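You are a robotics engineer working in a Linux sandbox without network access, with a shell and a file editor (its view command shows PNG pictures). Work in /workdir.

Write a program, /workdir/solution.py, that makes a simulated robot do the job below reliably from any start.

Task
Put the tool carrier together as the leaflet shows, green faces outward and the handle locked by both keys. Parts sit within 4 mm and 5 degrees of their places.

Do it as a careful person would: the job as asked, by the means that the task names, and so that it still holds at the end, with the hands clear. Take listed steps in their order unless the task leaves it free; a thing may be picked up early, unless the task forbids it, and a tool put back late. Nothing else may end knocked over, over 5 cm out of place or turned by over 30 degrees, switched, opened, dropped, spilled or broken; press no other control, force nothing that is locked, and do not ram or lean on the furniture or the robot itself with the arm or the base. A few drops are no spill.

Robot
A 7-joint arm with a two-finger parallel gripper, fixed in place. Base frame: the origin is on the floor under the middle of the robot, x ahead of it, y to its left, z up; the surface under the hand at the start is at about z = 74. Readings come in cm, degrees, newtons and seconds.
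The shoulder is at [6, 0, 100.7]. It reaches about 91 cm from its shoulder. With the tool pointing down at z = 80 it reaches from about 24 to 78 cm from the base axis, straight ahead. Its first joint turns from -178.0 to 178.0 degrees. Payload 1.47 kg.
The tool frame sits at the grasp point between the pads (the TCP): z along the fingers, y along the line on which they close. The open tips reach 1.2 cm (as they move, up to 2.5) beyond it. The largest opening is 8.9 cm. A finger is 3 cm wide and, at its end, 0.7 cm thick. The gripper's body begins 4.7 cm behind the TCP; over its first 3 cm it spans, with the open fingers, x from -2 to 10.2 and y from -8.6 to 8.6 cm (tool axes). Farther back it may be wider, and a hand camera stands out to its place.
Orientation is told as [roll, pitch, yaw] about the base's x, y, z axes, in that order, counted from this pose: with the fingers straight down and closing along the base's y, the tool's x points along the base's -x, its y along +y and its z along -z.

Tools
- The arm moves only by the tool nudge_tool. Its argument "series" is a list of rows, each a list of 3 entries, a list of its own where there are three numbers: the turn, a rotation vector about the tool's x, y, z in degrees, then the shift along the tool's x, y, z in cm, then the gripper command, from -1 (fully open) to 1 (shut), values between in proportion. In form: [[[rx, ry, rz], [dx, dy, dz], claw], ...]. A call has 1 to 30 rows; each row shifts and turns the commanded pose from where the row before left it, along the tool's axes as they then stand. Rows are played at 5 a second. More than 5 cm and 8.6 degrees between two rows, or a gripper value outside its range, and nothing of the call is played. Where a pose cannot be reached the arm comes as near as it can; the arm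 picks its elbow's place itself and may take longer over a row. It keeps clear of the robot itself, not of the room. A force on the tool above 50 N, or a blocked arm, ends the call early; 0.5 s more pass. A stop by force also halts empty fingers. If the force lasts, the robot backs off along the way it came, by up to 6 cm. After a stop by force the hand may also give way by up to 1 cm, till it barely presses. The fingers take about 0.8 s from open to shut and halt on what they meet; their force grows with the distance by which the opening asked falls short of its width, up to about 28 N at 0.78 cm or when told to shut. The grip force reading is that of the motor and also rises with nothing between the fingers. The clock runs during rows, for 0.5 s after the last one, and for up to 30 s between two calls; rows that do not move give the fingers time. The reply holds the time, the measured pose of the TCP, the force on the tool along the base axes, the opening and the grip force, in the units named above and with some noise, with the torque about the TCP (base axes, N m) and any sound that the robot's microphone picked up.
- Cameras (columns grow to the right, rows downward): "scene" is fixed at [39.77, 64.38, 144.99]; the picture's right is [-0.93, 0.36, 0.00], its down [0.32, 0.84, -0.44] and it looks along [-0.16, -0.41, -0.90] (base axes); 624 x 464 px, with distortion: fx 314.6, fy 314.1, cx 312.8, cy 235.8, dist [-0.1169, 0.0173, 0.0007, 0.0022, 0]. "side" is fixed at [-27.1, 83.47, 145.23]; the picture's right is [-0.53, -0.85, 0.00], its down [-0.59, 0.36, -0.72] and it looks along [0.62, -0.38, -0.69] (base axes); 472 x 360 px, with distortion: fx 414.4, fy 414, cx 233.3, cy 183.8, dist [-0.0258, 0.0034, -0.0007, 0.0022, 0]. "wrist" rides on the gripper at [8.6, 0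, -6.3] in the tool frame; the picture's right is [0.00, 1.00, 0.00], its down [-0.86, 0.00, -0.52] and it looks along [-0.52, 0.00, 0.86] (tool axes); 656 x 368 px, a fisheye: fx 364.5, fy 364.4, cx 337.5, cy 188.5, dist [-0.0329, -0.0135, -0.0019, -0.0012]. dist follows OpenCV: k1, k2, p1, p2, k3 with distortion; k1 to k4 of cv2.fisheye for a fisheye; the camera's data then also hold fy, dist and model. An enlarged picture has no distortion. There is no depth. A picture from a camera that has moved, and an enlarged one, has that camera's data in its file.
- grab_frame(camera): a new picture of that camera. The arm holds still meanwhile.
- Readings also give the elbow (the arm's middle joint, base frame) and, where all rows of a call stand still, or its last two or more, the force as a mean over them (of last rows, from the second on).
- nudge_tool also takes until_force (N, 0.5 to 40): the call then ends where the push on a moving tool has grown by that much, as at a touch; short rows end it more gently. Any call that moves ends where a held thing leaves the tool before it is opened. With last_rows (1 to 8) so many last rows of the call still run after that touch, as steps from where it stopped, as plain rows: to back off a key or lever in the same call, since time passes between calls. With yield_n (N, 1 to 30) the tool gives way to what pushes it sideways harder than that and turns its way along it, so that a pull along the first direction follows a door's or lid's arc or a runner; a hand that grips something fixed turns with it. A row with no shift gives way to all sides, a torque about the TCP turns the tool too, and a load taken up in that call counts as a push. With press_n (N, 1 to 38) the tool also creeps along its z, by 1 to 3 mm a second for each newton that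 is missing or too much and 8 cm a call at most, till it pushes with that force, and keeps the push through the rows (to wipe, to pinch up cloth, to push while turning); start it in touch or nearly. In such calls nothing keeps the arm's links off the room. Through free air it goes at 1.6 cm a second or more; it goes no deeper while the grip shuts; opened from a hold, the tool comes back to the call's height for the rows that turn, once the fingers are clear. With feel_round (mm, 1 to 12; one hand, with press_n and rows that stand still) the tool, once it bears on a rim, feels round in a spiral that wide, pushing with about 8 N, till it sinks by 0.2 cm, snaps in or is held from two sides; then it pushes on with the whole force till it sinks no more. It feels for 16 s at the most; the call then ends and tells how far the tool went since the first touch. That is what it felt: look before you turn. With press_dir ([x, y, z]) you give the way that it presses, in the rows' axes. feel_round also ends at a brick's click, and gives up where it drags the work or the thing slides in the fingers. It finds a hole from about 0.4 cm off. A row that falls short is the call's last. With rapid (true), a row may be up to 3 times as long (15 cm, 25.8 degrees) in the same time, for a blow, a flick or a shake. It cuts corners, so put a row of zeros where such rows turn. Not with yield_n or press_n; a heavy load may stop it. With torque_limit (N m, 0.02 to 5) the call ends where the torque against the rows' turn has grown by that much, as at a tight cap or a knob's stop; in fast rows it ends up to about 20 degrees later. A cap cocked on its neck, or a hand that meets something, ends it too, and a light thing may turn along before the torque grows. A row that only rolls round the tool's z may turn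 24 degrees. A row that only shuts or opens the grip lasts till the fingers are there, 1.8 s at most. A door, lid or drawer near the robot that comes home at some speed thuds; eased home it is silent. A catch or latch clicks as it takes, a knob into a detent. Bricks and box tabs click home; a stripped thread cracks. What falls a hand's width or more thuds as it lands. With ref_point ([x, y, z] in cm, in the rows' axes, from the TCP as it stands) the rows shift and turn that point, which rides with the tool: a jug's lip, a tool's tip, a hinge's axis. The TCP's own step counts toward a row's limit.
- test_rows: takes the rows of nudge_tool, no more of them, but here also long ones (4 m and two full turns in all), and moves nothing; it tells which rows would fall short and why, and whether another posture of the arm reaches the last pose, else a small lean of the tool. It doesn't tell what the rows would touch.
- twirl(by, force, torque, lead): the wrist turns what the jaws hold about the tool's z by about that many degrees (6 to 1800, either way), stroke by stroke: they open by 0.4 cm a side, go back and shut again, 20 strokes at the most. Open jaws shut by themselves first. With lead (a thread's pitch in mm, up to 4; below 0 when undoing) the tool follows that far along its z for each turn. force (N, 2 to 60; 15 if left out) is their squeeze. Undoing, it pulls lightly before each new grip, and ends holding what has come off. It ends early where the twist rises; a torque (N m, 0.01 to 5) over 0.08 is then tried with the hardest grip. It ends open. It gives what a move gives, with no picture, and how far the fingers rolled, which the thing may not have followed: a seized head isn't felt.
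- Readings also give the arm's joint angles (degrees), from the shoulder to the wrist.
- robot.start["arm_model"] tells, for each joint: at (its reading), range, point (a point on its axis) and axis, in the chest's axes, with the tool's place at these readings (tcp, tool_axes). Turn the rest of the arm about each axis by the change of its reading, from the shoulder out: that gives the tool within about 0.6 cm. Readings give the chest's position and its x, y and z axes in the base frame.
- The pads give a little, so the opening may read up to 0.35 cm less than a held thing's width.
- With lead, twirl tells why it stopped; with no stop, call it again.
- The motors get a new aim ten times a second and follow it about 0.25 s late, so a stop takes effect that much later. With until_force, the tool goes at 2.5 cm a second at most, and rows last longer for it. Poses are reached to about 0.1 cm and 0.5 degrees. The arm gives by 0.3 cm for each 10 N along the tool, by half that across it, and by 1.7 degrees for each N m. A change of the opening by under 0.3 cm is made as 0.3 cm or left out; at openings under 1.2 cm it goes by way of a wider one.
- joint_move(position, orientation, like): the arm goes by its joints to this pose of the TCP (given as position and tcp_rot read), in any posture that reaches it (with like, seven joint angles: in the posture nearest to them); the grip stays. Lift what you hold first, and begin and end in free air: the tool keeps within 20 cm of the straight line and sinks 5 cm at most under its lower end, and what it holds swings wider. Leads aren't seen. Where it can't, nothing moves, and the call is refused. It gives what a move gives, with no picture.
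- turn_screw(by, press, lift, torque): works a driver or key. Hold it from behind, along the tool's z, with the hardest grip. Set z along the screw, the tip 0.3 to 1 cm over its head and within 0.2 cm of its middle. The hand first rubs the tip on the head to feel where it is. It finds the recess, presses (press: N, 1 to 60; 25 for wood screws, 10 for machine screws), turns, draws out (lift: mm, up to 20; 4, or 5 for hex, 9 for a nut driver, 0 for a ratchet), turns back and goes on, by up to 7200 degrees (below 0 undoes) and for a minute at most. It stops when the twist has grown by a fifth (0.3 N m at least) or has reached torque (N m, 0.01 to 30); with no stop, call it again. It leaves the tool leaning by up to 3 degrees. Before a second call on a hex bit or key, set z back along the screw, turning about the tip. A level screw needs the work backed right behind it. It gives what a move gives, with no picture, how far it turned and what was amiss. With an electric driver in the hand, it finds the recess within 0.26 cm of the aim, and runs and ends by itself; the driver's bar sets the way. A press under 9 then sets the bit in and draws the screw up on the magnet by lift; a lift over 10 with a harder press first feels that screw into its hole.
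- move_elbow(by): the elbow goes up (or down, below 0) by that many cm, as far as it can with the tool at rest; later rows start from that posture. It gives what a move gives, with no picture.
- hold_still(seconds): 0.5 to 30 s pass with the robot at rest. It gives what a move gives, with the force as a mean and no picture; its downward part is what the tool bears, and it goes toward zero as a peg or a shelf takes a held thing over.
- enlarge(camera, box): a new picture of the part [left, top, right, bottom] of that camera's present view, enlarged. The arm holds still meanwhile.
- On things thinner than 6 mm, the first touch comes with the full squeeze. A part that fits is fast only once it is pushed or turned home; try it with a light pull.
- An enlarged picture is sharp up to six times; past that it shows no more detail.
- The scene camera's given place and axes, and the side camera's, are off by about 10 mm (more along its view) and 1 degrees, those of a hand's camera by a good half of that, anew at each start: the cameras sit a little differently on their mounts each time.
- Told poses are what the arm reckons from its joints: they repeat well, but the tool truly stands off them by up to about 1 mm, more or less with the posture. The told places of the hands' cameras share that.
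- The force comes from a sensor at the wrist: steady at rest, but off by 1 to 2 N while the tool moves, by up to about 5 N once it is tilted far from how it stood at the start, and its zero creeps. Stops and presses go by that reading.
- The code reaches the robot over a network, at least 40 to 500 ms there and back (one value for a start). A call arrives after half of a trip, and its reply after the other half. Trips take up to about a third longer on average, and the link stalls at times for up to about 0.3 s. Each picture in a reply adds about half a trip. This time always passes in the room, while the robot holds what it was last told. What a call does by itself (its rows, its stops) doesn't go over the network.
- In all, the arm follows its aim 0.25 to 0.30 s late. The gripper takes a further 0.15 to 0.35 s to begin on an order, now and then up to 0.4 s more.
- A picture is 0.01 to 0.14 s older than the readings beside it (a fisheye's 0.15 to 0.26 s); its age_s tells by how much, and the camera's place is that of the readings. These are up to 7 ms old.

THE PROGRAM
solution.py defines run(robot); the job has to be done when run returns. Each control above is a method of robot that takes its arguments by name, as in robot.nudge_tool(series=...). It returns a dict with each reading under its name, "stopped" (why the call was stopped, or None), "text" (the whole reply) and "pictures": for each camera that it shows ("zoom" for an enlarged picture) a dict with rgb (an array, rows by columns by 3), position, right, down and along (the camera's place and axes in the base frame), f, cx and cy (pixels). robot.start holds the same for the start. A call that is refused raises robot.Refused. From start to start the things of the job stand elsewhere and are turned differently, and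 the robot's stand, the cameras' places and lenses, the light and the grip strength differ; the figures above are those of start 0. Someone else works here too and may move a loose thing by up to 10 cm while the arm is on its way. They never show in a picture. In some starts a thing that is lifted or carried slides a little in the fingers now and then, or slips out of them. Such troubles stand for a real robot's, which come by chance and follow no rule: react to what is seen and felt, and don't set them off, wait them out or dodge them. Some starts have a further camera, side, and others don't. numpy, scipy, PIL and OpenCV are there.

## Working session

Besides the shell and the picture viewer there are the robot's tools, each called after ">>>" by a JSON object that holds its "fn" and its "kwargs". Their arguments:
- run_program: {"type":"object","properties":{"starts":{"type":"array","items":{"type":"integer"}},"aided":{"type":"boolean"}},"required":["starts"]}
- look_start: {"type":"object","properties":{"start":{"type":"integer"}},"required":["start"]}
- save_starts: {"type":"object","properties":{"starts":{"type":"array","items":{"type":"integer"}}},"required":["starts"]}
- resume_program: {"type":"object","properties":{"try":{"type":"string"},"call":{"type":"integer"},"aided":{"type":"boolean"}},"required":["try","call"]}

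Start 0 reads:
time: 0.0
position: [20.79, 45.78, 112.19]
tcp_rot: [0.0, 0.0, 0.0]
ft_force: [0.0, 0.0, 0.0]
torque: [0.0, 0.0, 0.0]
opening: 8.88
grasp_force: 0.1
joint angles: [71.3, 1.7, 0.8, 89.5, 0.0, 88.8, -107.9]
elbow: [7.89, 5.79, 129.8]
chest position: [0.01, -0.01, 100.69]
chest axes: [[1.0, 0.0, 0.0], [0.0, 1.0, 0.0], [0.0, 0.0, 1.0]]
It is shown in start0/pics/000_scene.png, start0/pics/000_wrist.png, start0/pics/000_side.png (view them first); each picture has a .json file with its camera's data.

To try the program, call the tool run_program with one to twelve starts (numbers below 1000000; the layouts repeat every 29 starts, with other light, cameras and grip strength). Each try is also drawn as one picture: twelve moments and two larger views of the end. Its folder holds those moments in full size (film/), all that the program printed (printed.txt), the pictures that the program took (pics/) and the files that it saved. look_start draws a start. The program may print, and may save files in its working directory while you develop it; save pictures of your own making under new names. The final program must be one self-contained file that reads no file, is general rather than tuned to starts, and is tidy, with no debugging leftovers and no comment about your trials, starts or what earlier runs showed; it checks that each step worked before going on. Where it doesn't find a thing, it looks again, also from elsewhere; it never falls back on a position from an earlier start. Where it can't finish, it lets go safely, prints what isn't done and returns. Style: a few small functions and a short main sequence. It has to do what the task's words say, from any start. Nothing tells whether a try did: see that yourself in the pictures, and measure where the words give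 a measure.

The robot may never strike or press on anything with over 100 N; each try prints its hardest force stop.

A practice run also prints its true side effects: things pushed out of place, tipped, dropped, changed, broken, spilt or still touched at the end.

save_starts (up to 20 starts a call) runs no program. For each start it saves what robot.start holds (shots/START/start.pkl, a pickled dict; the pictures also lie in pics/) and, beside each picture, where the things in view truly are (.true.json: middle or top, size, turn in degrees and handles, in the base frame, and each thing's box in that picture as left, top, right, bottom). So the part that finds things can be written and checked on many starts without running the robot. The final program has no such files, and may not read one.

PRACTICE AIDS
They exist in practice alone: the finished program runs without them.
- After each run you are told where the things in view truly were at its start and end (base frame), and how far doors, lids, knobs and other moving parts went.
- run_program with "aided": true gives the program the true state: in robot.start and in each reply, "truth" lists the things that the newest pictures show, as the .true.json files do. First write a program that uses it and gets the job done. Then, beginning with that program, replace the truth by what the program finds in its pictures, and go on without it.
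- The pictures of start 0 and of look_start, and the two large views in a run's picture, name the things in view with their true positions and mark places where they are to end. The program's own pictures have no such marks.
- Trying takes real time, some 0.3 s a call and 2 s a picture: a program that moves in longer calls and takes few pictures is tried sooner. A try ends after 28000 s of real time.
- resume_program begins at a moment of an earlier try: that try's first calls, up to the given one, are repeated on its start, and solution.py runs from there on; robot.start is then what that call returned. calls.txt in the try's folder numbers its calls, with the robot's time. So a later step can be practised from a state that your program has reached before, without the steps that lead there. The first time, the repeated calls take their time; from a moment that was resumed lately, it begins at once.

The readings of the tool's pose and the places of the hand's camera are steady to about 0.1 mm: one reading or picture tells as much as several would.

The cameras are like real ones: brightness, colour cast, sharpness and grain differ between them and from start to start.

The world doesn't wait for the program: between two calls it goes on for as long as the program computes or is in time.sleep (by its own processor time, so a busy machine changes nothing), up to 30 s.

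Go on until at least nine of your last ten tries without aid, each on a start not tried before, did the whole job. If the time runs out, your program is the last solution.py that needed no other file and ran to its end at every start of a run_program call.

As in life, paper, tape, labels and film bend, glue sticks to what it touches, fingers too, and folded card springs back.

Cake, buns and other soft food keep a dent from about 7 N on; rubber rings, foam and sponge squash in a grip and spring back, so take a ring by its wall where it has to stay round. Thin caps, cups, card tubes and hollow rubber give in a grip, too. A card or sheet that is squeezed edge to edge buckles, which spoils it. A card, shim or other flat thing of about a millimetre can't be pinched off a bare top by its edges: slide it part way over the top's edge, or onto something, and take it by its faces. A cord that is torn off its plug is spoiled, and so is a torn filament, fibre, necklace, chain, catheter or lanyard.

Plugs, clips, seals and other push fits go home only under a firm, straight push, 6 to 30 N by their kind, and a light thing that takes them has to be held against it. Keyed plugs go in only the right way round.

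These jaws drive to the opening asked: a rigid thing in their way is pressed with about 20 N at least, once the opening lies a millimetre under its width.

```bash
cd /workdir; ls -laR . | head -50; cat start0/pics/*.json; nproc; free -g; python3 -c "import cv2, scipy, numpy; print(cv2.__version__, scipy.__version__, numpy.__version__)"
```

```text
.:
total 16
drwxr-xr-x  4 agent agent 4096 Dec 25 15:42 .
drwxr-xr-x 22 root  root  4096 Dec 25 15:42 ..
drwxr-xr-x  2 agent agent 4096 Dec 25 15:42 pics
drwxr-xr-x  3 agent agent 4096 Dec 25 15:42 start0

./pics:
total 8
drwxr-xr-x 2 agent agent 4096 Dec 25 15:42 .
drwxr-xr-x 4 agent agent 4096 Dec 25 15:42 ..

./start0:
total 12
drwxr-xr-x 3 agent agent 4096 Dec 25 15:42 .
drwxr-xr-x 4 agent agent 4096 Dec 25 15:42 ..
drwxr-xr-x 2 agent agent 4096 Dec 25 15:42 pics

./start0/pics:
total 1192
drwxr-xr-x 2 agent agent   4096 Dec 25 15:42 .
drwxr-xr-x 3 agent agent   4096 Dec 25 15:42 ..
-rw-r--r-- 1 agent agent    273 Jan  1  1970 000_scene.json
-rw-r--r-- 1 agent agent 473568 Jan  1  1970 000_scene.png
-rw-r--r-- 1 agent agent    276 Jan  1  1970 000_side.json
-rw-r--r-- 1 agent agent 305277 Jan  1  1970 000_side.png
-rw-r--r-- 1 agent agent    272 Jan  1  1970 000_wrist.json
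-rw-r--r-- 1 agent agent 416271 Jan  1  1970 000_wrist.png
{"position": [39.77, 64.38, 144.99], "right": [-0.934, 0.3573, 0.0], "down": [0.3213, 0.8399, -0.4374], "along": [-0.1563, -0.4085, -0.8993], "f": 314.6, "cx": 312.8, "cy": 235.8, "fy": 314.1, "dist": [-0.1169, 0.0173, 0.0007, 0.0022, 0], "model": "radial", "age_s": 0.024}{"position": [-27.1, 83.47, 145.23], "right": [-0.5279, -0.8493, 0.0], "down": [-0.5851, 0.3637, -0.7248], "along": [0.6156, -0.3826, -0.6889], "f": 414.4, "cx": 233.3, "cy": 183.8, "fy": 414.0, "dist": [-0.0258, 0.0034, -0.0007, 0.0022, 0], "model": "radial", "age_s": 0.036}{"position": [12.22, 45.78, 118.51], "right": [0.0003, 1.0, 0.0012], "down": [0.8561, -0.0009, 0.5168], "along": [0.5168, 0.0009, -0.8561], "f": 364.5, "cx": 337.5, "cy": 188.5, "fy": 364.4, "dist": [-0.0329, -0.0135, -0.0019, -0.0012], "model": "fisheye", "age_s": 0.232}2
               total        used        free      shared  buff/cache   available
Mem:               3           0           3           0           0           3
Swap:              0           0           0
4.12.0 1.16.1 2.3.5
```

View /workdir/start0/pics/000_scene.png

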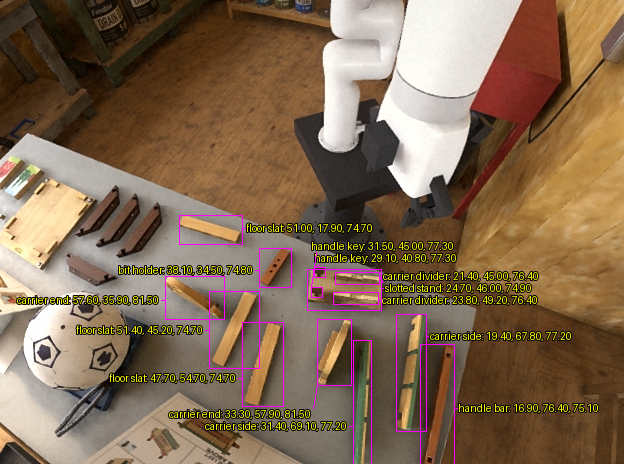

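View /workdir/start0/pics/000_wrist.png

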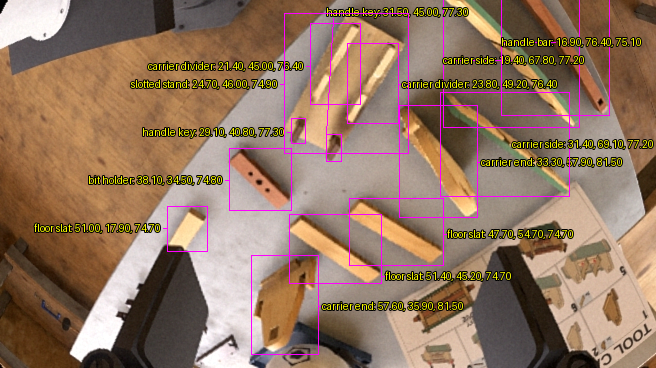

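View /workdir/start0/pics/000_side.png

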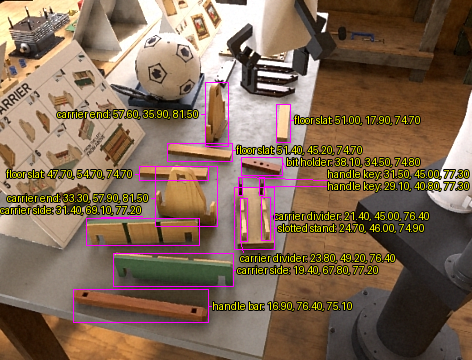

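>>> {"fn": "save_starts", "kwargs": {"starts": [0,1,2,3,4,5,6,7,8,9,10,11,12,13,14]}}

```text
shots/0: start.pkl, pics/000_scene.true.json, pics/000_wrist.true.json, pics/000_side.true.json
shots/1: start.pkl, pics/000_scene.true.json, pics/000_wrist.true.json, pics/000_side.true.json
shots/2: start.pkl, pics/000_scene.true.json, pics/000_wrist.true.json, pics/000_side.true.json
shots/3: start.pkl, pics/000_scene.true.json, pics/000_wrist.true.json, pics/000_side.true.json
shots/4: start.pkl, pics/000_scene.true.json, pics/000_wrist.true.json, pics/000_side.true.json
shots/5: start.pkl, pics/000_scene.true.json, pics/000_wrist.true.json, pics/000_side.true.json
shots/6: start.pkl, pics/000_scene.true.json, pics/000_wrist.true.json, pics/000_side.true.json
shots/7: start.pkl, pics/000_scene.true.json, pics/000_wrist.true.json, pics/000_side.true.json
shots/8: start.pkl, pics/000_scene.true.json, pics/000_wrist.true.json, pics/000_side.true.json
shots/9: start.pkl, pics/000_scene.true.json, pics/000_wrist.true.json, pics/000_side.true.json
shots/10: start.pkl, pics/000_scene.true.json, pics/000_wrist.true.json, pics/000_side.true.json
shots/11: start.pkl, pics/000_scene.true.json, pics/000_wrist.true.json, pics/000_side.true.json
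shots/12: start.pkl, pics/000_scene.true.json, pics/000_wrist.true.json, pics/000_side.true.json
shots/13: start.pkl, pics/000_scene.true.json, pics/000_wrist.true.json, pics/000_side.true.json
shots/14: start.pkl, pics/000_scene.true.json, pics/000_wrist.true.json, pics/000_side.true.json
```

```bash
cd /workdir; ls -R shots | head -30; cat shots/0/pics/*scene.true.json
```

```text
shots:
0
1
10
11
12
13
14
2
3
4
5
6
7
8
9

shots/0:
pics
start.pkl

shots/0/pics:
000_scene.json
000_scene.png
000_scene.true.json
000_side.json
000_side.png
000_side.true.json
000_wrist.json
000_wrist.png
{"time_s": 0.0, "things": [{"name": "carrier end", "centre": [33.3, 57.9, 81.5], "size": [2.8, 13.6, 15.0], "yaw": -47.0, "tilt": 0, "foot_top_z": [74.0, 89.0], "box": [317, 319, 351, 385]}, {"name": "carrier end", "centre": [57.6, 35.9, 81.5], "size": [2.8, 13.6, 15.0], "yaw": -138.0, "tilt": 0, "foot_top_z": [74.0, 89.0], "box": [165, 276, 224, 319]}, {"name": "floor slat", "centre": [47.7, 54.7, 74.7], "size": [17.1, 3.0, 1.4], "yaw": 54.0, "tilt": 0, "foot_top_z": [74.0, 75.4], "box": [242, 322, 283, 406]}, {"name": "floor slat", "centre": [51.4, 45.2, 74.7], "size": [17.1, 3.0, 1.4], "yaw": 48.0, "tilt": 0, "foot_top_z": [74.0, 75.4], "box": [209, 291, 259, 368]}, {"name": "floor slat", "centre": [51.0, 17.9, 74.7], "size": [17.1, 3.0, 1.4], "yaw": -40.0, "tilt": 0, "foot_top_z": [74.0, 75.4], "box": [179, 215, 242, 244]}, {"name": "carrier side", "centre": [31.4, 69.1, 77.2], "size": [22.8, 1.2, 6.4], "yaw": 61.0, "tilt": 0, "foot_top_z": [74.0, 80.4], "box": [353, 340, 371, 466]}, {"name": "carrier divider", "centre": [21.4, 45.0, 76.4], "size": [0.8, 10.0, 3.8], "yaw": 61.0, "tilt": 0, "foot_top_z": [74.5, 78.3], "box": [335, 272, 379, 284]}, {"name": "handle key", "centre": [29.1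, 40.8, 77.3], "size": [0.8, 2.4, 5.6], "yaw": 61.0, "tilt": 0, "foot_top_z": [74.5, 80.1], "box": [314, 267, 325, 277]}, {"name": "carrier side", "centre": [19.4, 67.8, 77.2], "size": [22.8, 1.2, 6.4], "yaw": -127.0, "tilt": 0, "foot_top_z": [74.0, 80.4], "box": [396, 314, 426, 431]}, {"name": "carrier divider", "centre": [23.8, 49.2, 76.4], "size": [0.8, 10.0, 3.8], "yaw": 61.0, "tilt": 0, "foot_top_z": [74.5, 78.3], "box": [333, 292, 378, 304]}, {"name": "handle key", "centre": [31.5, 45.0, 77.3], "size": [0.8, 2.4, 5.6], "yaw": 61.0, "tilt": 0, "foot_top_z": [74.5, 80.1], "box": [311, 287, 322, 297]}, {"name": "bit holder", "centre": [38.1, 34.5, 74.8], "size": [10.0, 2.4, 1.6], "yaw": -141.0, "tilt": 0, "foot_top_z": [74.0, 75.6], "box": [259, 248, 291, 287]}, {"name": "handle bar", "centre": [16.9, 76.4, 75.1], "size": [25.6, 1.8, 2.2], "yaw": 50.0, "tilt": 0, "foot_top_z": [74.0, 76.2], "box": [420, 344, 454, 474]}, {"name": "slotted stand", "centre": [24.7, 46.0, 74.9], "size": [16.8, 7.6, 1.9], "yaw": -29.0, "tilt": 0, "foot_top_z": [74.0, 75.9], "box": [307, 269, 381, 310]}]}
```

```bash
cd /workdir; python3 -c "
import pickle, json
s=pickle.load(open('shots/0/start.pkl','rb'))
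for k,v in s.items():
    if k=='pictures':
        for c,p in v.items(): print(c,{a:(b if a!='rgb' else b.shape) for a,b in p.items()})
    else: print(k,':',v)
for i in range(15):
    print('---',i)
    s=pickle.load(open(f'shots/{i}/start.pkl','rb'))
    print(s['position'], s['tcp_rot'], list(s['pictures']), s['chest position'] if 'chest position' in s else '')
    t=json.load(open(f'shots/{i}/pics/000_scene.true.json'))
    for th in t['things']: print('  ',th['name'],th['centre'],th['size'],th['yaw'],th['tilt'])
" | head -150
```

```text
stopped : None
text : time: 0.0
position: [20.79, 45.78, 112.19]
tcp_rot: [0.0, 0.0, 0.0]
ft_force: [0.0, 0.0, 0.0]
torque: [0.0, 0.0, 0.0]
opening: 8.88
grasp_force: 0.1
joint angles: [71.3, 1.7, 0.8, 89.5, 0.0, 88.8, -107.9]
elbow: [7.89, 5.79, 129.8]
chest position: [0.01, -0.01, 100.69]
chest axes: [[1.0, 0.0, 0.0], [0.0, 1.0, 0.0], [0.0, 0.0, 1.0]]
time : 0.0
position : [20.79, 45.78, 112.19]
tcp_rot : [0.0, 0.0, 0.0]
ft_force : [0.0, 0.0, 0.0]
torque : [0.0, 0.0, 0.0]
opening : 8.88
grasp_force : 0.1
joint angles : [71.3, 1.7, 0.8, 89.5, 0.0, 88.8, -107.9]
elbow : [7.89, 5.79, 129.8]
chest position : [0.01, -0.01, 100.69]
chest axes : [[1.0, 0.0, 0.0], [0.0, 1.0, 0.0], [0.0, 0.0, 1.0]]
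scene {'position': array([ 39.77,  64.38, 144.99]), 'right': array([-0.934 ,  0.3573,  0.    ]), 'down': array([ 0.3213,  0.8399, -0.4374]), 'along': array([-0.1563, -0.4085, -0.8993]), 'f': 314.6, 'cx': 312.8, 'cy': 235.8, 'fy': 314.1, 'dist': array([-0.1169,  0.0173,  0.0007,  0.0022,  0.    ]), 'model': 'radial', 'age_s': 0.024, 'rgb': (464, 624, 3)}
wrist {'position': array([ 12.22,  45.78, 118.51]), 'right': array([3.0e-04, 1.0e+00, 1.2e-03]), 'down': array([ 0.8561, -0.0009,  0.5168]), 'along': array([ 0.5168,  0.0009, -0.8561]), 'f': 364.5, 'cx': 337.5, 'cy': 188.5, 'fy': 364.4, 'dist': array([-0.0329, -0.0135, -0.0019, -0.0012]), 'model': 'fisheye', 'age_s': 0.232, 'rgb': (368, 656, 3)}
side {'position': array([-27.1 ,  83.47, 145.23]), 'right': array([-0.5279, -0.8493,  0.    ]), 'down': array([-0.5851,  0.3637, -0.7248]), 'along': array([ 0.6156, -0.3826, -0.6889]), 'f': 414.4, 'cx': 233.3, 'cy': 183.8, 'fy': 414.0, 'dist': array([-0.0258,  0.0034, -0.0007,  0.0022,  0.    ]), 'model': 'radial', 'age_s': 0.036, 'rgb': (360, 472, 3)}
arm_model : {'at': [71.3, 1.66, 0.82, 89.52, 0.0, 88.84, -107.89], 'range': [[-175.0, 175.0], [-116.0, 118.0], [-175.0, 175.0], [-3.0, 181.0], [-175.0, 175.0], [-95.0, 178.0], [-175.0, 175.0]], 'point': [[6.0, 0.0, 0.0], [6.0, 0.0, 0.0], [6.27, 0.81, 29.29], [7.88, 5.8, 29.14], [18.45, 38.54, 36.17], [18.45, 38.54, 36.17], [20.78, 45.77, 26.47]], 'axis': [[0.0, 0.0, 1.0], [-0.9472, 0.3206, 0.0], [0.0093, 0.0275, 0.9996], [-0.9517, 0.3071, 0.0004], [0.3071, 0.9515, -0.0207], [-0.9517, 0.3071, 0.0005], [-0.0006, -0.0003, -1.0]], 'slides': [False, False, False, False, False, False, False], 'tcp': [20.77, 45.77, 11.49], 'tool_axes': [[-1.0, 0.0, 0.0006], [0.0, 1.0, -0.0003], [-0.0006, -0.0003, -1.0]]}
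--- 0
[20.79, 45.78, 112.19] [0.0, 0.0, 0.0] ['scene', 'wrist', 'side'] [0.01, -0.01, 100.69]
   carrier end [33.3, 57.9, 81.5] [2.8, 13.6, 15.0] -47.0 0
   carrier end [57.6, 35.9, 81.5] [2.8, 13.6, 15.0] -138.0 0
   floor slat [47.7, 54.7, 74.7] [17.1, 3.0, 1.4] 54.0 0
   floor slat [51.4, 45.2, 74.7] [17.1, 3.0, 1.4] 48.0 0
   floor slat [51.0, 17.9, 74.7] [17.1, 3.0, 1.4] -40.0 0
   carrier side [31.4, 69.1, 77.2] [22.8, 1.2, 6.4] 61.0 0
   carrier divider [21.4, 45.0, 76.4] [0.8, 10.0, 3.8] 61.0 0
   handle key [29.1, 40.8, 77.3] [0.8, 2.4, 5.6] 61.0 0
   carrier side [19.4, 67.8, 77.2] [22.8, 1.2, 6.4] -127.0 0
   carrier divider [23.8, 49.2, 76.4] [0.8, 10.0, 3.8] 61.0 0
   handle key [31.5, 45.0, 77.3] [0.8, 2.4, 5.6] 61.0 0
   bit holder [38.1, 34.5, 74.8] [10.0, 2.4, 1.6] -141.0 0
   handle bar [16.9, 76.4, 75.1] [25.6, 1.8, 2.2] 50.0 0
   slotted stand [24.7, 46.0, 74.9] [16.8, 7.6, 1.9] -29.0 0
--- 1
[36.21, 28.83, 108.17] [0.1, -0.1, 0.1] ['scene', 'wrist', 'side'] [-0.0, -0.01, 100.7]
   carrier end [54.0, 8.3, 81.5] [2.8, 13.6, 15.0] -97.0 0
   carrier end [64.9, -11.1, 81.5] [2.8, 13.6, 15.0] 151.0 0
   floor slat [50.4, -26.5, 74.7] [17.1, 3.0, 1.4] 1.0 0
   floor slat [47.1, -37.1, 74.7] [17.1, 3.0, 1.4] -167.0 0
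   floor slat [49.0, -12.3, 74.7] [17.1, 3.0, 1.4] -12.0 0
   carrier side [57.1, 24.3, 77.2] [22.8, 1.2, 6.4] 3.0 0
   carrier divider [38.7, 7.4, 76.4] [0.8, 10.0, 3.8] 0.0 0
   handle key [38.7, -1.4, 77.3] [0.8, 2.4, 5.6] 0.0 0
   carrier side [55.0, 30.0, 77.2] [22.8, 1.2, 6.4] -177.0 0
   carrier divider [43.5, 7.3, 76.4] [0.8, 10.0, 3.8] 0.0 0
   handle key [43.5, -1.5, 77.3] [0.8, 2.4, 5.6] 0.0 0
   bit holder [60.4, 2.3, 74.8] [10.0, 2.4, 1.6] 171.0 0
   handle bar [54.0, 18.4, 75.1] [25.6, 1.8, 2.2] -6.0 0
   slotted stand [41.1, 5.0, 74.9] [16.8, 7.6, 1.9] -90.0 0
--- 2
[43.05, 31.59, 105.24] [0.0, 0.0, 0.0] ['scene', 'wrist', 'side'] [0.01, -0.02, 100.69]
   carrier end [52.5, 21.4, 81.5] [2.8, 13.6, 15.0] -120.0 0
   carrier end [46.6, -13.6, 81.5] [2.8, 13.6, 15.0] -169.0 0
   floor slat [34.5, -9.8, 74.7] [17.1, 3.0, 1.4] 37.0 0
   floor slat [50.0, 6.2, 74.7] [17.1, 3.0, 1.4] 86.0 0
   floor slat [43.6, -25.1, 74.7] [17.1, 3.0, 1.4] 7.0 0
   carrier side [41.2, 30.9, 77.2] [22.8, 1.2, 6.4] -9.0 0
   carrier divider [34.0, 10.3, 76.4] [0.8, 10.0, 3.8] 5.0 0
   handle key [34.8, 1.6, 77.3] [0.8, 2.4, 5.6] 5.0 0
   carrier side [46.4, 39.2, 77.2] [22.8, 1.2, 6.4] -164.0 0
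   carrier divider [38.7, 10.8, 76.4] [0.8, 10.0, 3.8] 5.0 0
   handle key [39.6, 2.0, 77.3] [0.8, 2.4, 5.6] 5.0 0
   bit holder [61.5, 7.4, 74.8] [10.0, 2.4, 1.6] 78.0 0
   handle bar [42.6, 46.1, 75.1] [25.6, 1.8, 2.2] 177.0 0
   slotted stand [36.6, 8.2, 74.9] [16.8, 7.6, 1.9] -85.0 0
   carrier leaflet [77.4, 17.2, 87.3] [42.0, 19.3, 26.5] -86.0 0
--- 3
[27.39, 29.66, 104.72] [0.0, 0.0, 0.0] ['scene', 'wrist', 'side'] [0.0, 0.01, 100.71]
   carrier end [56.7, 12.1, 81.5] [2.8, 13.6, 15.0] -83.0 0
   carrier end [58.3, -25.5, 81.5] [2.8, 13.6, 15.0] -164.0 0
   floor slat [38.8, -10.8, 74.7] [17.1, 3.0, 1.4] -26.0 0
   floor slat [41.5, -21.7, 74.7] [17.1, 3.0, 1.4] -12.0 0
   floor slat [39.0, -34.6, 74.7] [17.1, 3.0, 1.4] 26.0 0
   carrier side [49.7, 22.6, 77.2] [22.8, 1.2, 6.4] 9.0 0
   carrier divider [37.4, 12.6, 76.4] [0.8, 10.0, 3.8] -2.0 0
   handle key [37.1, 3.8, 77.3] [0.8, 2.4, 5.6] -2.0 0
   carrier side [43.5, 28.1, 77.2] [22.8, 1.2, 6.4] -178.0 0
   carrier divider [42.2, 12.5, 76.4] [0.8, 10.0, 3.8] -2.0 0
   handle key [41.9, 3.7, 77.3] [0.8, 2.4, 5.6] -2.0 0
   bit holder [58.9, 0.1, 74.8] [10.0, 2.4, 1.6] -143.0 0
   handle bar [47.8, 35.5, 75.1] [25.6, 1.8, 2.2] 4.0 0
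   slotted stand [39.7, 10.2, 74.9] [16.8, 7.6, 1.9] -92.0 0
--- 4
[41.5, 15.91, 103.94] [0.0, 0.0, 0.1] ['scene', 'wrist', 'side'] [0.0, -0.01, 100.7]
   carrier end [55.7, 26.3, 81.5] [2.8, 13.6, 15.0] -74.0 0
   carrier end [57.9, -8.9, 81.5] [2.8, 13.6, 15.0] 159.0 0
   floor slat [40.6, 3.3, 74.7] [17.1, 3.0, 1.4] -17.0 0
   floor slat [38.8, -6.5, 74.7] [17.1, 3.0, 1.4] -7.0 0
   floor slat [43.6, -17.0, 74.7] [17.1, 3.0, 1.4] -22.0 0
   carrier side [46.1, 36.9, 77.2] [22.8, 1.2, 6.4] -2.0 0
   carrier divider [35.2, 27.3, 76.4] [0.8, 10.0, 3.8] 3.0 0
   handle key [35.7, 18.5, 77.3] [0.8, 2.4, 5.6] 3.0 0
   carrier side [42.2, 42.2, 77.2] [22.8, 1.2, 6.4] -178.0 0
   carrier divider [40.0, 27.6, 76.4] [0.8, 10.0, 3.8] 3.0 0
   handle key [40.5, 18.8, 77.3] [0.8, 2.4, 5.6] 3.0 0
   bit holder [54.1, 14.9, 74.8] [10.0, 2.4, 1.6] -69.0 0
   handle bar [52.2, 51.0, 75.1] [25.6, 1.8, 2.2] 0.0 0
   slotted stand [37.7, 25.1, 74.9] [16.8, 7.6, 1.9] -87.0 0
   carrier leaflet [76.6, 15.9, 87.3] [42.0, 19.3, 26.5] -84.0 0
--- 5
[35.07, 17.53, 112.9] [0.0, 0.0, 0.0] ['scene', 'wrist', 'side'] [-0.01, -0.01, 100.72]
   carrier end [30.6, 50.0, 81.5] [2.8, 13.6, 15.0] -40.0 0
   carrier end [56.9, 29.3, 81.5] [2.8, 13.6, 15.0] -135.0 0
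   floor slat [54.2, 40.4, 74.7] [17.1, 3.0, 1.4] -33.0 0
   floor slat [39.3, 21.6, 74.7] [17.1, 3.0, 1.4] 71.0 0
   floor slat [52.7, 7.7, 74.7] [17.1, 3.0, 1.4] -139.0 0
   carrier side [24.9, 58.0, 77.2] [22.8, 1.2, 6.4] 22.0 0
   carrier divider [23.5, 31.7, 76.4] [0.8, 10.0, 3.8] 52.0 0
   handle key [30.4, 26.3, 77.3] [0.8, 2.4, 5.6] 52.0 0
   carrier side [10.7, 55.3, 77.2] [22.8, 1.2, 6.4] -132.0 0
   carrier divider [26.4, 35.5, 76.4] [0.8, 10.0, 3.8] 52.0 0
   handle key [33.4, 30.1, 77.3] [0.8, 2.4, 5.6] 52.0 0
   bit holder [42.0, 37.2, 74.8] [10.0, 2.4, 1.6] -64.0 0
   handle bar [15.2, 66.7, 75.1] [25.6, 1.8, 2.2] 49.0 0
   slotted stand [26.9, 32.1, 74.9] [16.8, 7.6, 1.9] -38.0 0
--- 6
[45.8, -16.56, 102.7] [0.0, 0.0, 0.1] ['scene', 'wrist', 'side'] [-0.01, -0.01, 100.71]
   carrier end [54.9, 24.6, 81.5] [2.8, 13.6, 15.0] -120.0 0
   carrier end [56.6, -11.9, 81.5] [2.8, 13.6, 15.0] -178.0 0
   floor slat [59.7, 10.0, 74.7] [17.1, 3.0, 1.4] -34.0 0
   floor slat [42.2, -16.1, 74.7] [17.1, 3.0, 1.4] -178.0 0
   floor slat [39.2, -28.6, 74.7] [17.1, 3.0, 1.4] -3.0 0
   carrier side [55.5, 32.5, 77.2] [22.8, 1.2, 6.4] -6.0 0
   carrier divider [37.3, 17.6, 76.4] [0.8, 10.0, 3.8] -7.0 0
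   handle key [36.3, 8.9, 77.3] [0.8, 2.4, 5.6] -7.0 0
   carrier side [43.1, 39.8, 77.2] [22.8, 1.2, 6.4] -171.0 0
   carrier divider [42.1, 17.1, 76.4] [0.8, 10.0, 3.8] -7.0 0
   handle key [41.0, 8.3, 77.3] [0.8, 2.4, 5.6] -7.0 0
   bit holder [39.3, -6.3, 74.8] [10.0, 2.4, 1.6] 174.0 0
   handle bar [53.0, 47.1, 75.1] [25.6, 1.8, 2.2] -6.0 0
   walnut rail [41.7, -34.5, 74.9] [18.1, 4.3, 1.8] -1.0 0
   soccer ball [75.9, -28.1, 84.2] [19.6, 19.6, 19.6] -65.0 19
   walnut rail [41.7, -42.5, 74.9] [18.1, 4.3, 1.8] 1.0 0
--- 7
[37.48, 9.18, 108.32] [0.0, 0.0, 0.0] ['scene', 'wrist', 'side'] [0.01, -0.0, 100.71]
   carrier end [38.1, 54.9, 81.5] [2.8, 13.6, 15.0] -28.0 0
   carrier end [59.5, 35.2, 81.5] [2.8, 13.6, 15.0] -142.0 0
   floor slat [43.6, 27.1, 74.7] [17.1, 3.0, 1.4] 40.0 0
   floor slat [52.4, 24.6, 74.7] [17.1, 3.0, 1.4] 40.0 0
   floor slat [56.6, 13.5, 74.7] [17.1, 3.0, 1.4] 36.0 0
```

>>> {"fn": "save_starts", "kwargs": {"starts": [15,16,17,18,19,20,21,22,23,24,25,26,27,28]}}

```text
shots/15: start.pkl, pics/000_scene.true.json, pics/000_wrist.true.json, pics/000_side.true.json
shots/16: start.pkl, pics/000_scene.true.json, pics/000_wrist.true.json, pics/000_side.true.json
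shots/17: start.pkl, pics/000_scene.true.json, pics/000_wrist.true.json, pics/000_side.true.json
shots/18: start.pkl, pics/000_scene.true.json, pics/000_wrist.true.json, pics/000_side.true.json
shots/19: start.pkl, pics/000_scene.true.json, pics/000_wrist.true.json, pics/000_side.true.json
shots/20: start.pkl, pics/000_scene.true.json, pics/000_wrist.true.json, pics/000_side.true.json
shots/21: start.pkl, pics/000_scene.true.json, pics/000_wrist.true.json, pics/000_side.true.json
shots/22: start.pkl, pics/000_scene.true.json, pics/000_wrist.true.json, pics/000_side.true.json
shots/23: start.pkl, pics/000_scene.true.json, pics/000_wrist.true.json, pics/000_side.true.json
shots/24: start.pkl, pics/000_scene.true.json, pics/000_wrist.true.json, pics/000_side.true.json
shots/25: start.pkl, pics/000_scene.true.json, pics/000_wrist.true.json, pics/000_side.true.json
shots/26: start.pkl, pics/000_scene.true.json, pics/000_wrist.true.json, pics/000_side.true.json
shots/27: start.pkl, pics/000_scene.true.json, pics/000_wrist.true.json, pics/000_side.true.json
shots/28: start.pkl, pics/000_scene.true.json, pics/000_wrist.true.json, pics/000_side.true.json
```

```bash
cd /workdir; mkdir -p tmp; python3 -c "
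import pickle, json, cv2, numpy as np
ims=[]
for i in range(29):
    s=pickle.load(open(f'shots/{i}/start.pkl','rb'))
    print(i,s['position'], {c:(p['rgb'].shape[:2], np.round(p['position']).tolist(), round(p['f']), p.get('model')) for c,p in s['pictures'].items()})
    im=cv2.resize(s['pictures']['scene']['rgb'][:,:,::-1],(624,464))
    cv2.putText(im,str(i),(5,25),0,1,(0,0,255),2)
    ims.append(im)
ims+= [ims[0]*0]*7
for k in range(4):
    cv2.imwrite(f'tmp/scenes{k}.png',np.vstack([np.hstack(ims[k*9+r*3:k*9+r*3+3]) for r in range(3)]))
"
```

```text
0 [20.79, 45.78, 112.19] {'scene': ((464, 624), [40.0, 64.0, 145.0], 315, 'radial'), 'wrist': ((368, 656), [12.0, 46.0, 119.0], 364, 'fisheye'), 'side': ((360, 472), [-27.0, 83.0, 145.0], 414, 'radial')}
1 [36.21, 28.83, 108.17] {'scene': ((464, 624), [23.0, -49.0, 129.0], 309, 'radial'), 'wrist': ((368, 656), [28.0, 29.0, 114.0], 364, 'fisheye'), 'side': ((360, 472), [15.0, -57.0, 155.0], 358, 'radial')}
2 [43.05, 31.59, 105.24] {'scene': ((464, 624), [6.0, 50.0, 129.0], 346, 'radial'), 'wrist': ((368, 656), [34.0, 32.0, 112.0], 364, 'fisheye'), 'side': ((360, 472), [-0.0, -99.0, 209.0], 474, 'radial')}
3 [27.39, 29.66, 104.72] {'scene': ((464, 624), [40.0, 50.0, 145.0], 322, 'radial'), 'wrist': ((368, 656), [19.0, 30.0, 111.0], 364, 'fisheye'), 'side': ((360, 472), [31.0, 56.0, 161.0], 370, 'radial')}
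4 [41.5, 15.91, 103.94] {'scene': ((464, 624), [5.0, -49.0, 145.0], 301, 'radial'), 'wrist': ((368, 656), [33.0, 16.0, 110.0], 364, 'fisheye'), 'side': ((360, 472), [-2.0, 79.0, 143.0], 442, 'radial')}
5 [35.07, 17.53, 112.9] {'scene': ((464, 624), [22.0, 64.0, 145.0], 307, 'radial'), 'wrist': ((368, 656), [26.0, 18.0, 119.0], 364, 'fisheye'), 'side': ((360, 472), [-31.0, 35.0, 157.0], 453, 'radial')}
6 [45.8, -16.56, 102.7] {'scene': ((464, 624), [23.0, 64.0, 145.0], 310, 'radial'), 'wrist': ((368, 656), [37.0, -17.0, 109.0], 364, 'fisheye'), 'side': ((360, 472), [25.0, 76.0, 150.0], 371, 'radial')}
7 [37.48, 9.18, 108.32] {'scene': ((464, 624), [5.0, 49.0, 144.0], 297, 'radial'), 'wrist': ((368, 656), [29.0, 9.0, 115.0], 364, 'fisheye'), 'side': ((360, 472), [-39.0, 53.0, 145.0], 377, 'radial')}
8 [-11.72, 38.82, 113.28] {'scene': ((464, 624), [40.0, 64.0, 145.0], 312, 'radial'), 'wrist': ((368, 656), [-20.0, 39.0, 120.0], 364, 'fisheye'), 'side': ((360, 472), [61.0, -32.0, 186.0], 474, 'radial')}
9 [25.64, 39.96, 105.83] {'scene': ((464, 624), [40.0, 65.0, 144.0], 306, 'radial'), 'wrist': ((368, 656), [17.0, 40.0, 112.0], 364, 'fisheye'), 'side': ((360, 472), [-36.0, 65.0, 148.0], 386, 'radial')}
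10 [39.61, 23.83, 108.03] {'scene': ((464, 624), [6.0, 50.0, 144.0], 341, 'radial'), 'wrist': ((368, 656), [31.0, 24.0, 114.0], 364, 'fisheye'), 'side': ((360, 472), [6.0, 77.0, 139.0], 437, 'radial')}
11 [40.83, 34.39, 108.22] {'scene': ((464, 624), [22.0, 65.0, 145.0], 315, 'radial'), 'wrist': ((368, 656), [32.0, 34.0, 115.0], 364, 'fisheye'), 'side': ((360, 472), [-21.0, 85.0, 153.0], 366, 'radial')}
12 [34.99, 16.22, 108.01] {'scene': ((464, 624), [5.0, 64.0, 128.0], 274, 'radial'), 'wrist': ((368, 656), [26.0, 16.0, 114.0], 364, 'fisheye'), 'side': ((360, 472), [-17.0, 41.0, 167.0], 446, 'radial')}
13 [38.59, 2.46, 113.38] {'scene': ((464, 624), [40.0, 49.0, 145.0], 300, 'radial'), 'wrist': ((368, 656), [30.0, 2.0, 120.0], 364, 'fisheye'), 'side': ((360, 472), [20.0, 83.0, 140.0], 387, 'radial')}
14 [36.78, 13.49, 105.47] {'scene': ((464, 624), [5.0, 49.0, 145.0], 312, 'radial'), 'wrist': ((368, 656), [28.0, 13.0, 112.0], 364, 'fisheye'), 'side': ((360, 472), [-43.0, 69.0, 182.0], 474, 'radial')}
15 [34.11, 11.36, 113.41] {'scene': ((464, 624), [5.0, 49.0, 144.0], 274, 'radial'), 'wrist': ((368, 656), [25.0, 11.0, 120.0], 364, 'fisheye'), 'side': ((360, 472), [-12.0, 60.0, 165.0], 381, 'radial')}
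16 [0.65, 38.63, 105.93] {'scene': ((464, 624), [40.0, 64.0, 144.0], 342, 'radial'), 'wrist': ((368, 656), [-8.0, 39.0, 112.0], 364, 'fisheye'), 'side': ((360, 472), [-42.0, 79.0, 137.0], 442, 'radial')}
17 [40.16, 35.17, 107.94] {'scene': ((464, 624), [6.0, 65.0, 144.0], 274, 'radial'), 'wrist': ((368, 656), [31.0, 35.0, 114.0], 364, 'fisheye'), 'side': ((360, 472), [-77.0, 86.0, 212.0], 474, 'radial')}
18 [24.94, 43.92, 110.06] {'scene': ((464, 624), [40.0, 64.0, 145.0], 371, 'radial'), 'wrist': ((368, 656), [16.0, 44.0, 116.0], 364, 'fisheye'), 'side': ((360, 472), [65.0, -68.0, 155.0], 474, 'radial')}
19 [45.25, 9.96, 103.87] {'scene': ((464, 624), [40.0, 50.0, 145.0], 312, 'radial'), 'wrist': ((368, 656), [37.0, 10.0, 110.0], 364, 'fisheye'), 'side': ((360, 472), [-29.0, 74.0, 143.0], 373, 'radial')}
20 [38.03, 9.42, 110.53] {'scene': ((464, 624), [6.0, 64.0, 129.0], 305, 'radial'), 'wrist': ((368, 656), [29.0, 10.0, 117.0], 364, 'fisheye'), 'side': ((360, 472), [-22.0, 43.0, 150.0], 435, 'radial')}
21 [36.89, 38.65, 111.07] {'scene': ((464, 624), [6.0, -49.0, 146.0], 337, 'radial'), 'wrist': ((368, 656), [28.0, 39.0, 117.0], 364, 'fisheye'), 'side': ((360, 472), [16.0, -42.0, 153.0], 383, 'radial')}
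22 [37.75, 10.39, 106.66] {'scene': ((464, 624), [6.0, 64.0, 129.0], 344, 'radial'), 'wrist': ((368, 656), [29.0, 10.0, 113.0], 364, 'fisheye'), 'side': ((360, 472), [-0.0, 59.0, 162.0], 462, 'radial')}
23 [19.53, 44.89, 107.75] {'scene': ((464, 624), [41.0, -49.0, 145.0], 313, 'radial'), 'wrist': ((368, 656), [11.0, 45.0, 114.0], 364, 'fisheye'), 'side': ((360, 472), [-38.0, 44.0, 162.0], 459, 'radial')}
24 [5.79, 43.63, 108.74] {'scene': ((464, 624), [40.0, 50.0, 144.0], 316, 'radial'), 'wrist': ((368, 656), [-3.0, 44.0, 115.0], 364, 'fisheye'), 'side': ((360, 472), [-41.0, 92.0, 137.0], 424, 'radial')}
25 [15.91, 32.98, 111.8] {'scene': ((464, 624), [40.0, 64.0, 144.0], 384, 'radial'), 'wrist': ((368, 656), [7.0, 33.0, 118.0], 364, 'fisheye'), 'side': ((360, 472), [-28.0, 67.0, 146.0], 435, 'radial')}
26 [-9.01, 40.46, 104.74] {'scene': ((464, 624), [39.0, 50.0, 144.0], 324, 'radial'), 'wrist': ((368, 656), [-18.0, 40.0, 111.0], 364, 'fisheye'), 'side': ((360, 472), [56.0, -31.0, 152.0], 377, 'radial')}
27 [40.07, 35.32, 106.79] {'scene': ((464, 624), [22.0, 65.0, 145.0], 312, 'radial'), 'wrist': ((368, 656), [32.0, 35.0, 113.0], 364, 'fisheye'), 'side': ((360, 472), [-28.0, 58.0, 156.0], 396, 'radial')}
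28 [43.83, 30.5, 105.23] {'scene': ((464, 624), [5.0, 64.0, 129.0], 274, 'radial'), 'wrist': ((368, 656), [35.0, 31.0, 112.0], 364, 'fisheye'), 'side': ((360, 472), [-13.0, 86.0, 155.0], 381, 'radial')}
```

View /workdir/tmp/scenes0.png

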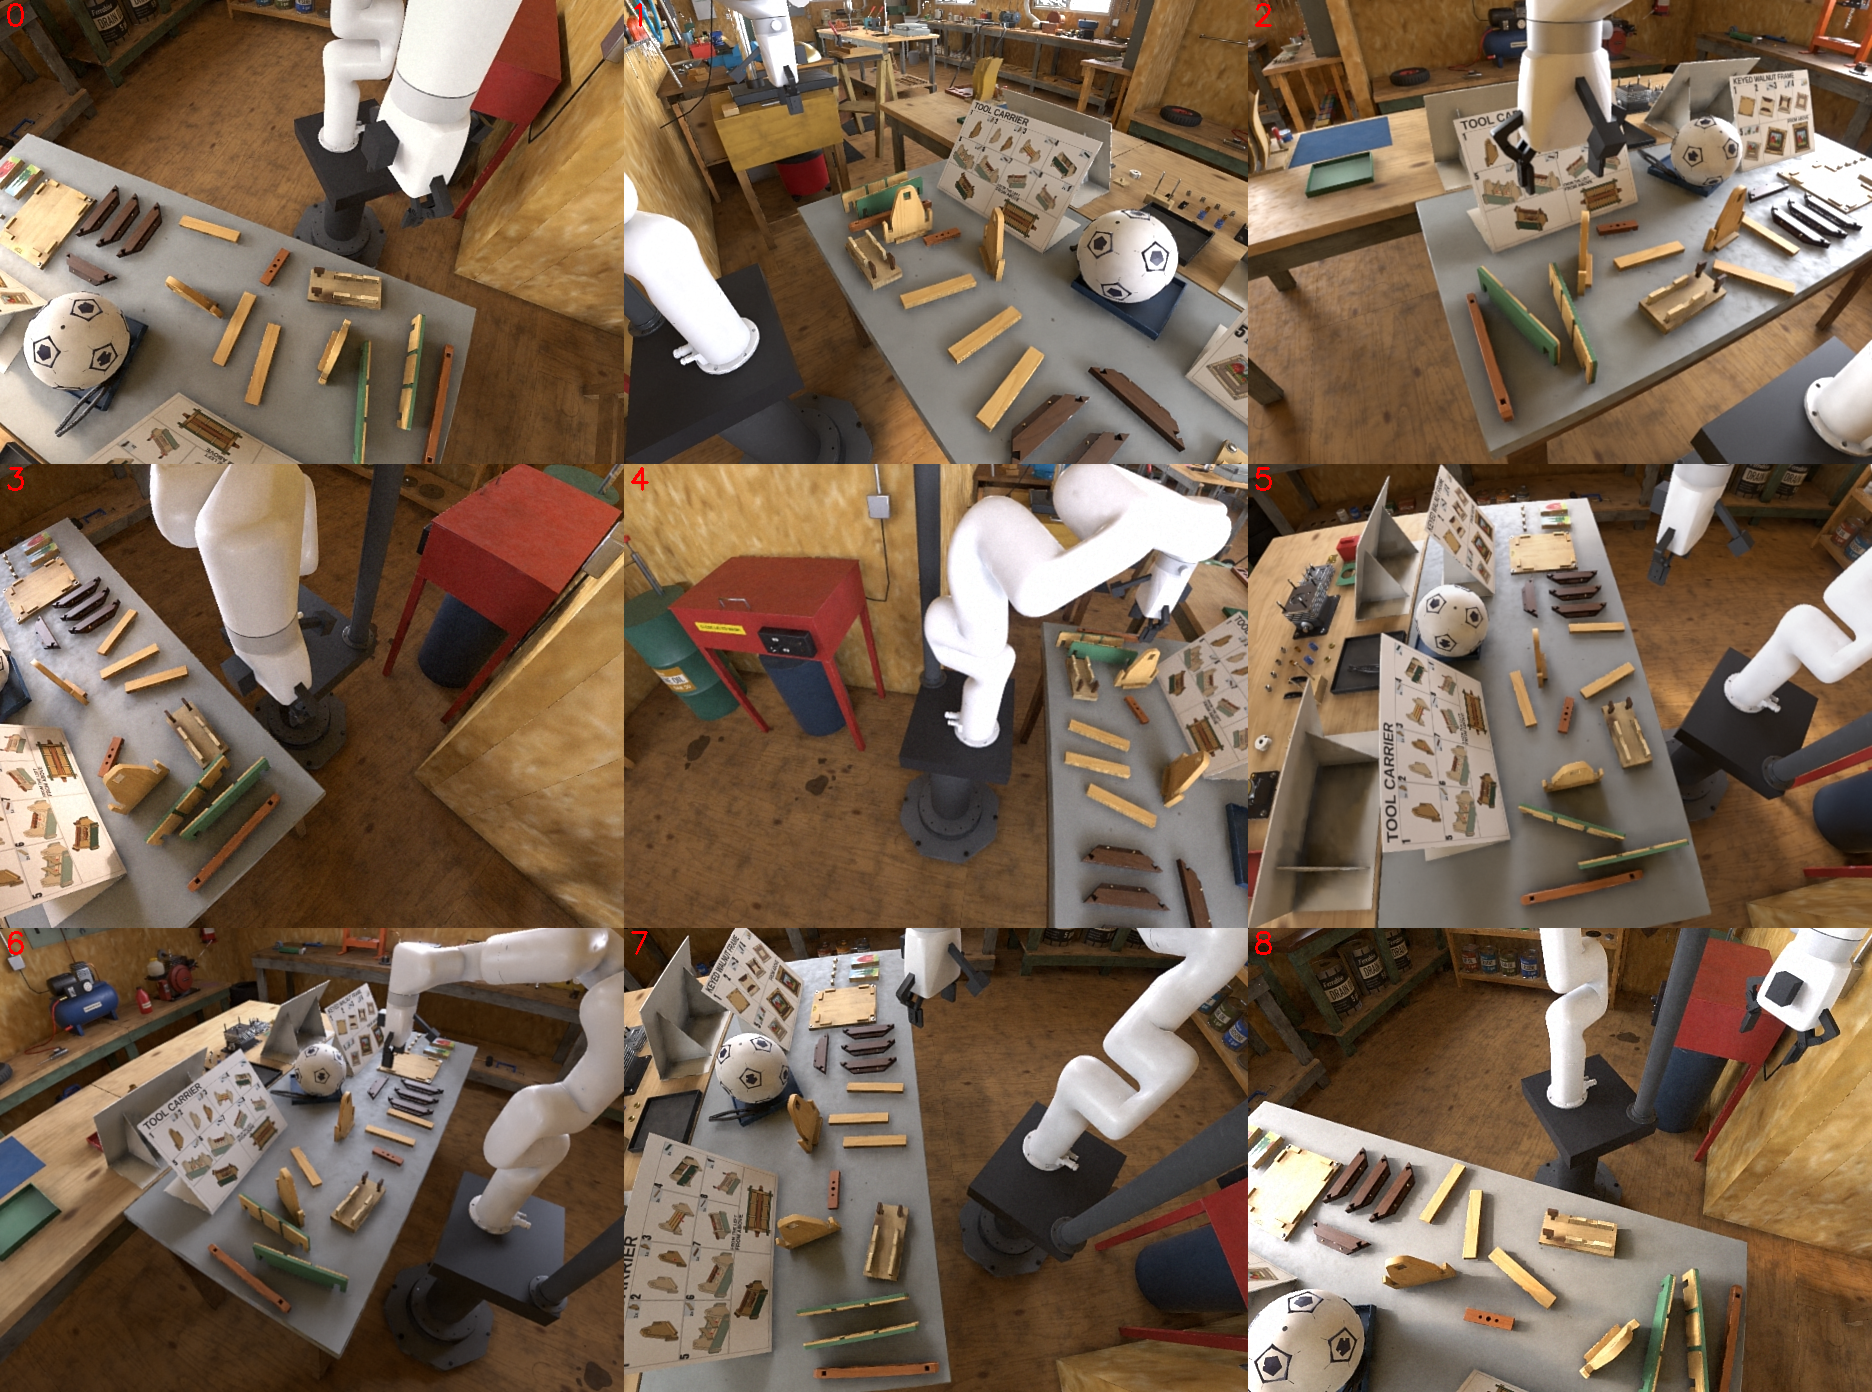

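```bash
cd /workdir; cat > tmp/lib0.py <<'EOF'
import numpy as np
from scipy.spatial.transform import Rotation as Rot
R0=np.array([[-1,0,0],[0,1,0],[0,0,-1.]])
def rot_of(r): return Rot.from_euler('xyz',r,degrees=True).as_matrix()@R0
EOF
python3 -c "
import json
for i in range(29):
    out={}
    for c in ['scene','wrist','side']:
        t=json.load(open(f'shots/{i}/pics/000_{c}.true.json'))
        for th in t['things']:
            out[(th['name'],tuple(th['centre']))]=th
    print(i,[(k[0],k[1],v['yaw'],v['size']) for k,v in out.items() if 'leaflet' in k[0] or 'ball' in k[0]], sorted(set(k[0] for k in out))[-3:], len(out))
"
cat > solution.py <<'EOF'
import numpy as np, cv2
def run(robot):
    r=robot.joint_move(position=[50,17,112],orientation=[0,-25,0])
    print(r['text'])
    r=robot.grab_frame(camera='wrist')
    print(r['text'])
    for box in ([120,0,560,250],[120,0,340,125],[340,0,560,125],[120,110,340,235],[340,110,560,235]):
        r=robot.enlarge(camera='wrist',box=box)
        p=r['pictures']['zoom']
        print({a:(b if a!='rgb' else b.shape) for a,b in p.items()})
EOF
```

```text
0 [] ['handle bar', 'handle key', 'slotted stand'] 14
1 [] ['handle bar', 'handle key', 'slotted stand'] 14
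2 [('carrier leaflet', (77.4, 17.2, 87.3), -86.0, [42.0, 19.3, 26.5])] ['handle bar', 'handle key', 'slotted stand'] 15
3 [] ['handle bar', 'handle key', 'slotted stand'] 14
4 [('carrier leaflet', (76.6, 15.9, 87.3), -84.0, [42.0, 19.3, 26.5])] ['handle bar', 'handle key', 'slotted stand'] 15
5 [] ['handle bar', 'handle key', 'slotted stand'] 14
6 [('soccer ball', (75.9, -28.1, 84.2), -65.0, [19.6, 19.6, 19.6])] ['handle key', 'soccer ball', 'walnut rail'] 16
7 [] ['handle bar', 'handle key', 'walnut rail'] 14
8 [] ['floor slat', 'handle bar', 'handle key'] 13
9 [('carrier leaflet', (55.6, 62.5, 87.3), -38.0, [42.0, 19.3, 26.5])] ['handle bar', 'handle key', 'slotted stand'] 15
10 [] ['handle bar', 'handle key', 'slotted stand'] 14
11 [] ['handle bar', 'handle key', 'slotted stand'] 14
12 [] ['handle bar', 'handle key', 'slotted stand'] 14
13 [] ['handle bar', 'handle key', 'slotted stand'] 14
14 [] ['handle key', 'slotted stand', 'walnut rail'] 15
15 [] ['handle bar', 'handle key', 'slotted stand'] 14
16 [] ['handle bar', 'handle key', 'slotted stand'] 14
17 [] ['handle bar', 'handle key', 'slotted stand'] 14
18 [] ['handle bar', 'handle key', 'slotted stand'] 14
19 [] ['handle key', 'slotted stand', 'walnut rail'] 16
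20 [] ['floor slat', 'handle bar', 'handle key'] 13
21 [] ['handle bar', 'handle key', 'slotted stand'] 14
22 [('carrier leaflet', (75.5, 9.9, 87.3), -94.0, [42.0, 19.3, 26.5])] ['handle bar', 'handle key', 'slotted stand'] 15
23 [] ['handle bar', 'handle key', 'slotted stand'] 14
24 [] ['handle bar', 'handle key', 'slotted stand'] 14
25 [] ['handle bar', 'handle key', 'slotted stand'] 14
26 [] ['handle bar', 'handle key', 'slotted stand'] 14
27 [('carrier leaflet', (55.1, 70.5, 87.3), -49.0, [42.0, 19.3, 26.5])] ['handle bar', 'handle key', 'slotted stand'] 15
28 [('soccer ball', (80.2, 43.0, 84.2), -61.0, [19.6, 19.6, 19.6])] ['slotted stand', 'soccer ball', 'walnut rail'] 16
```

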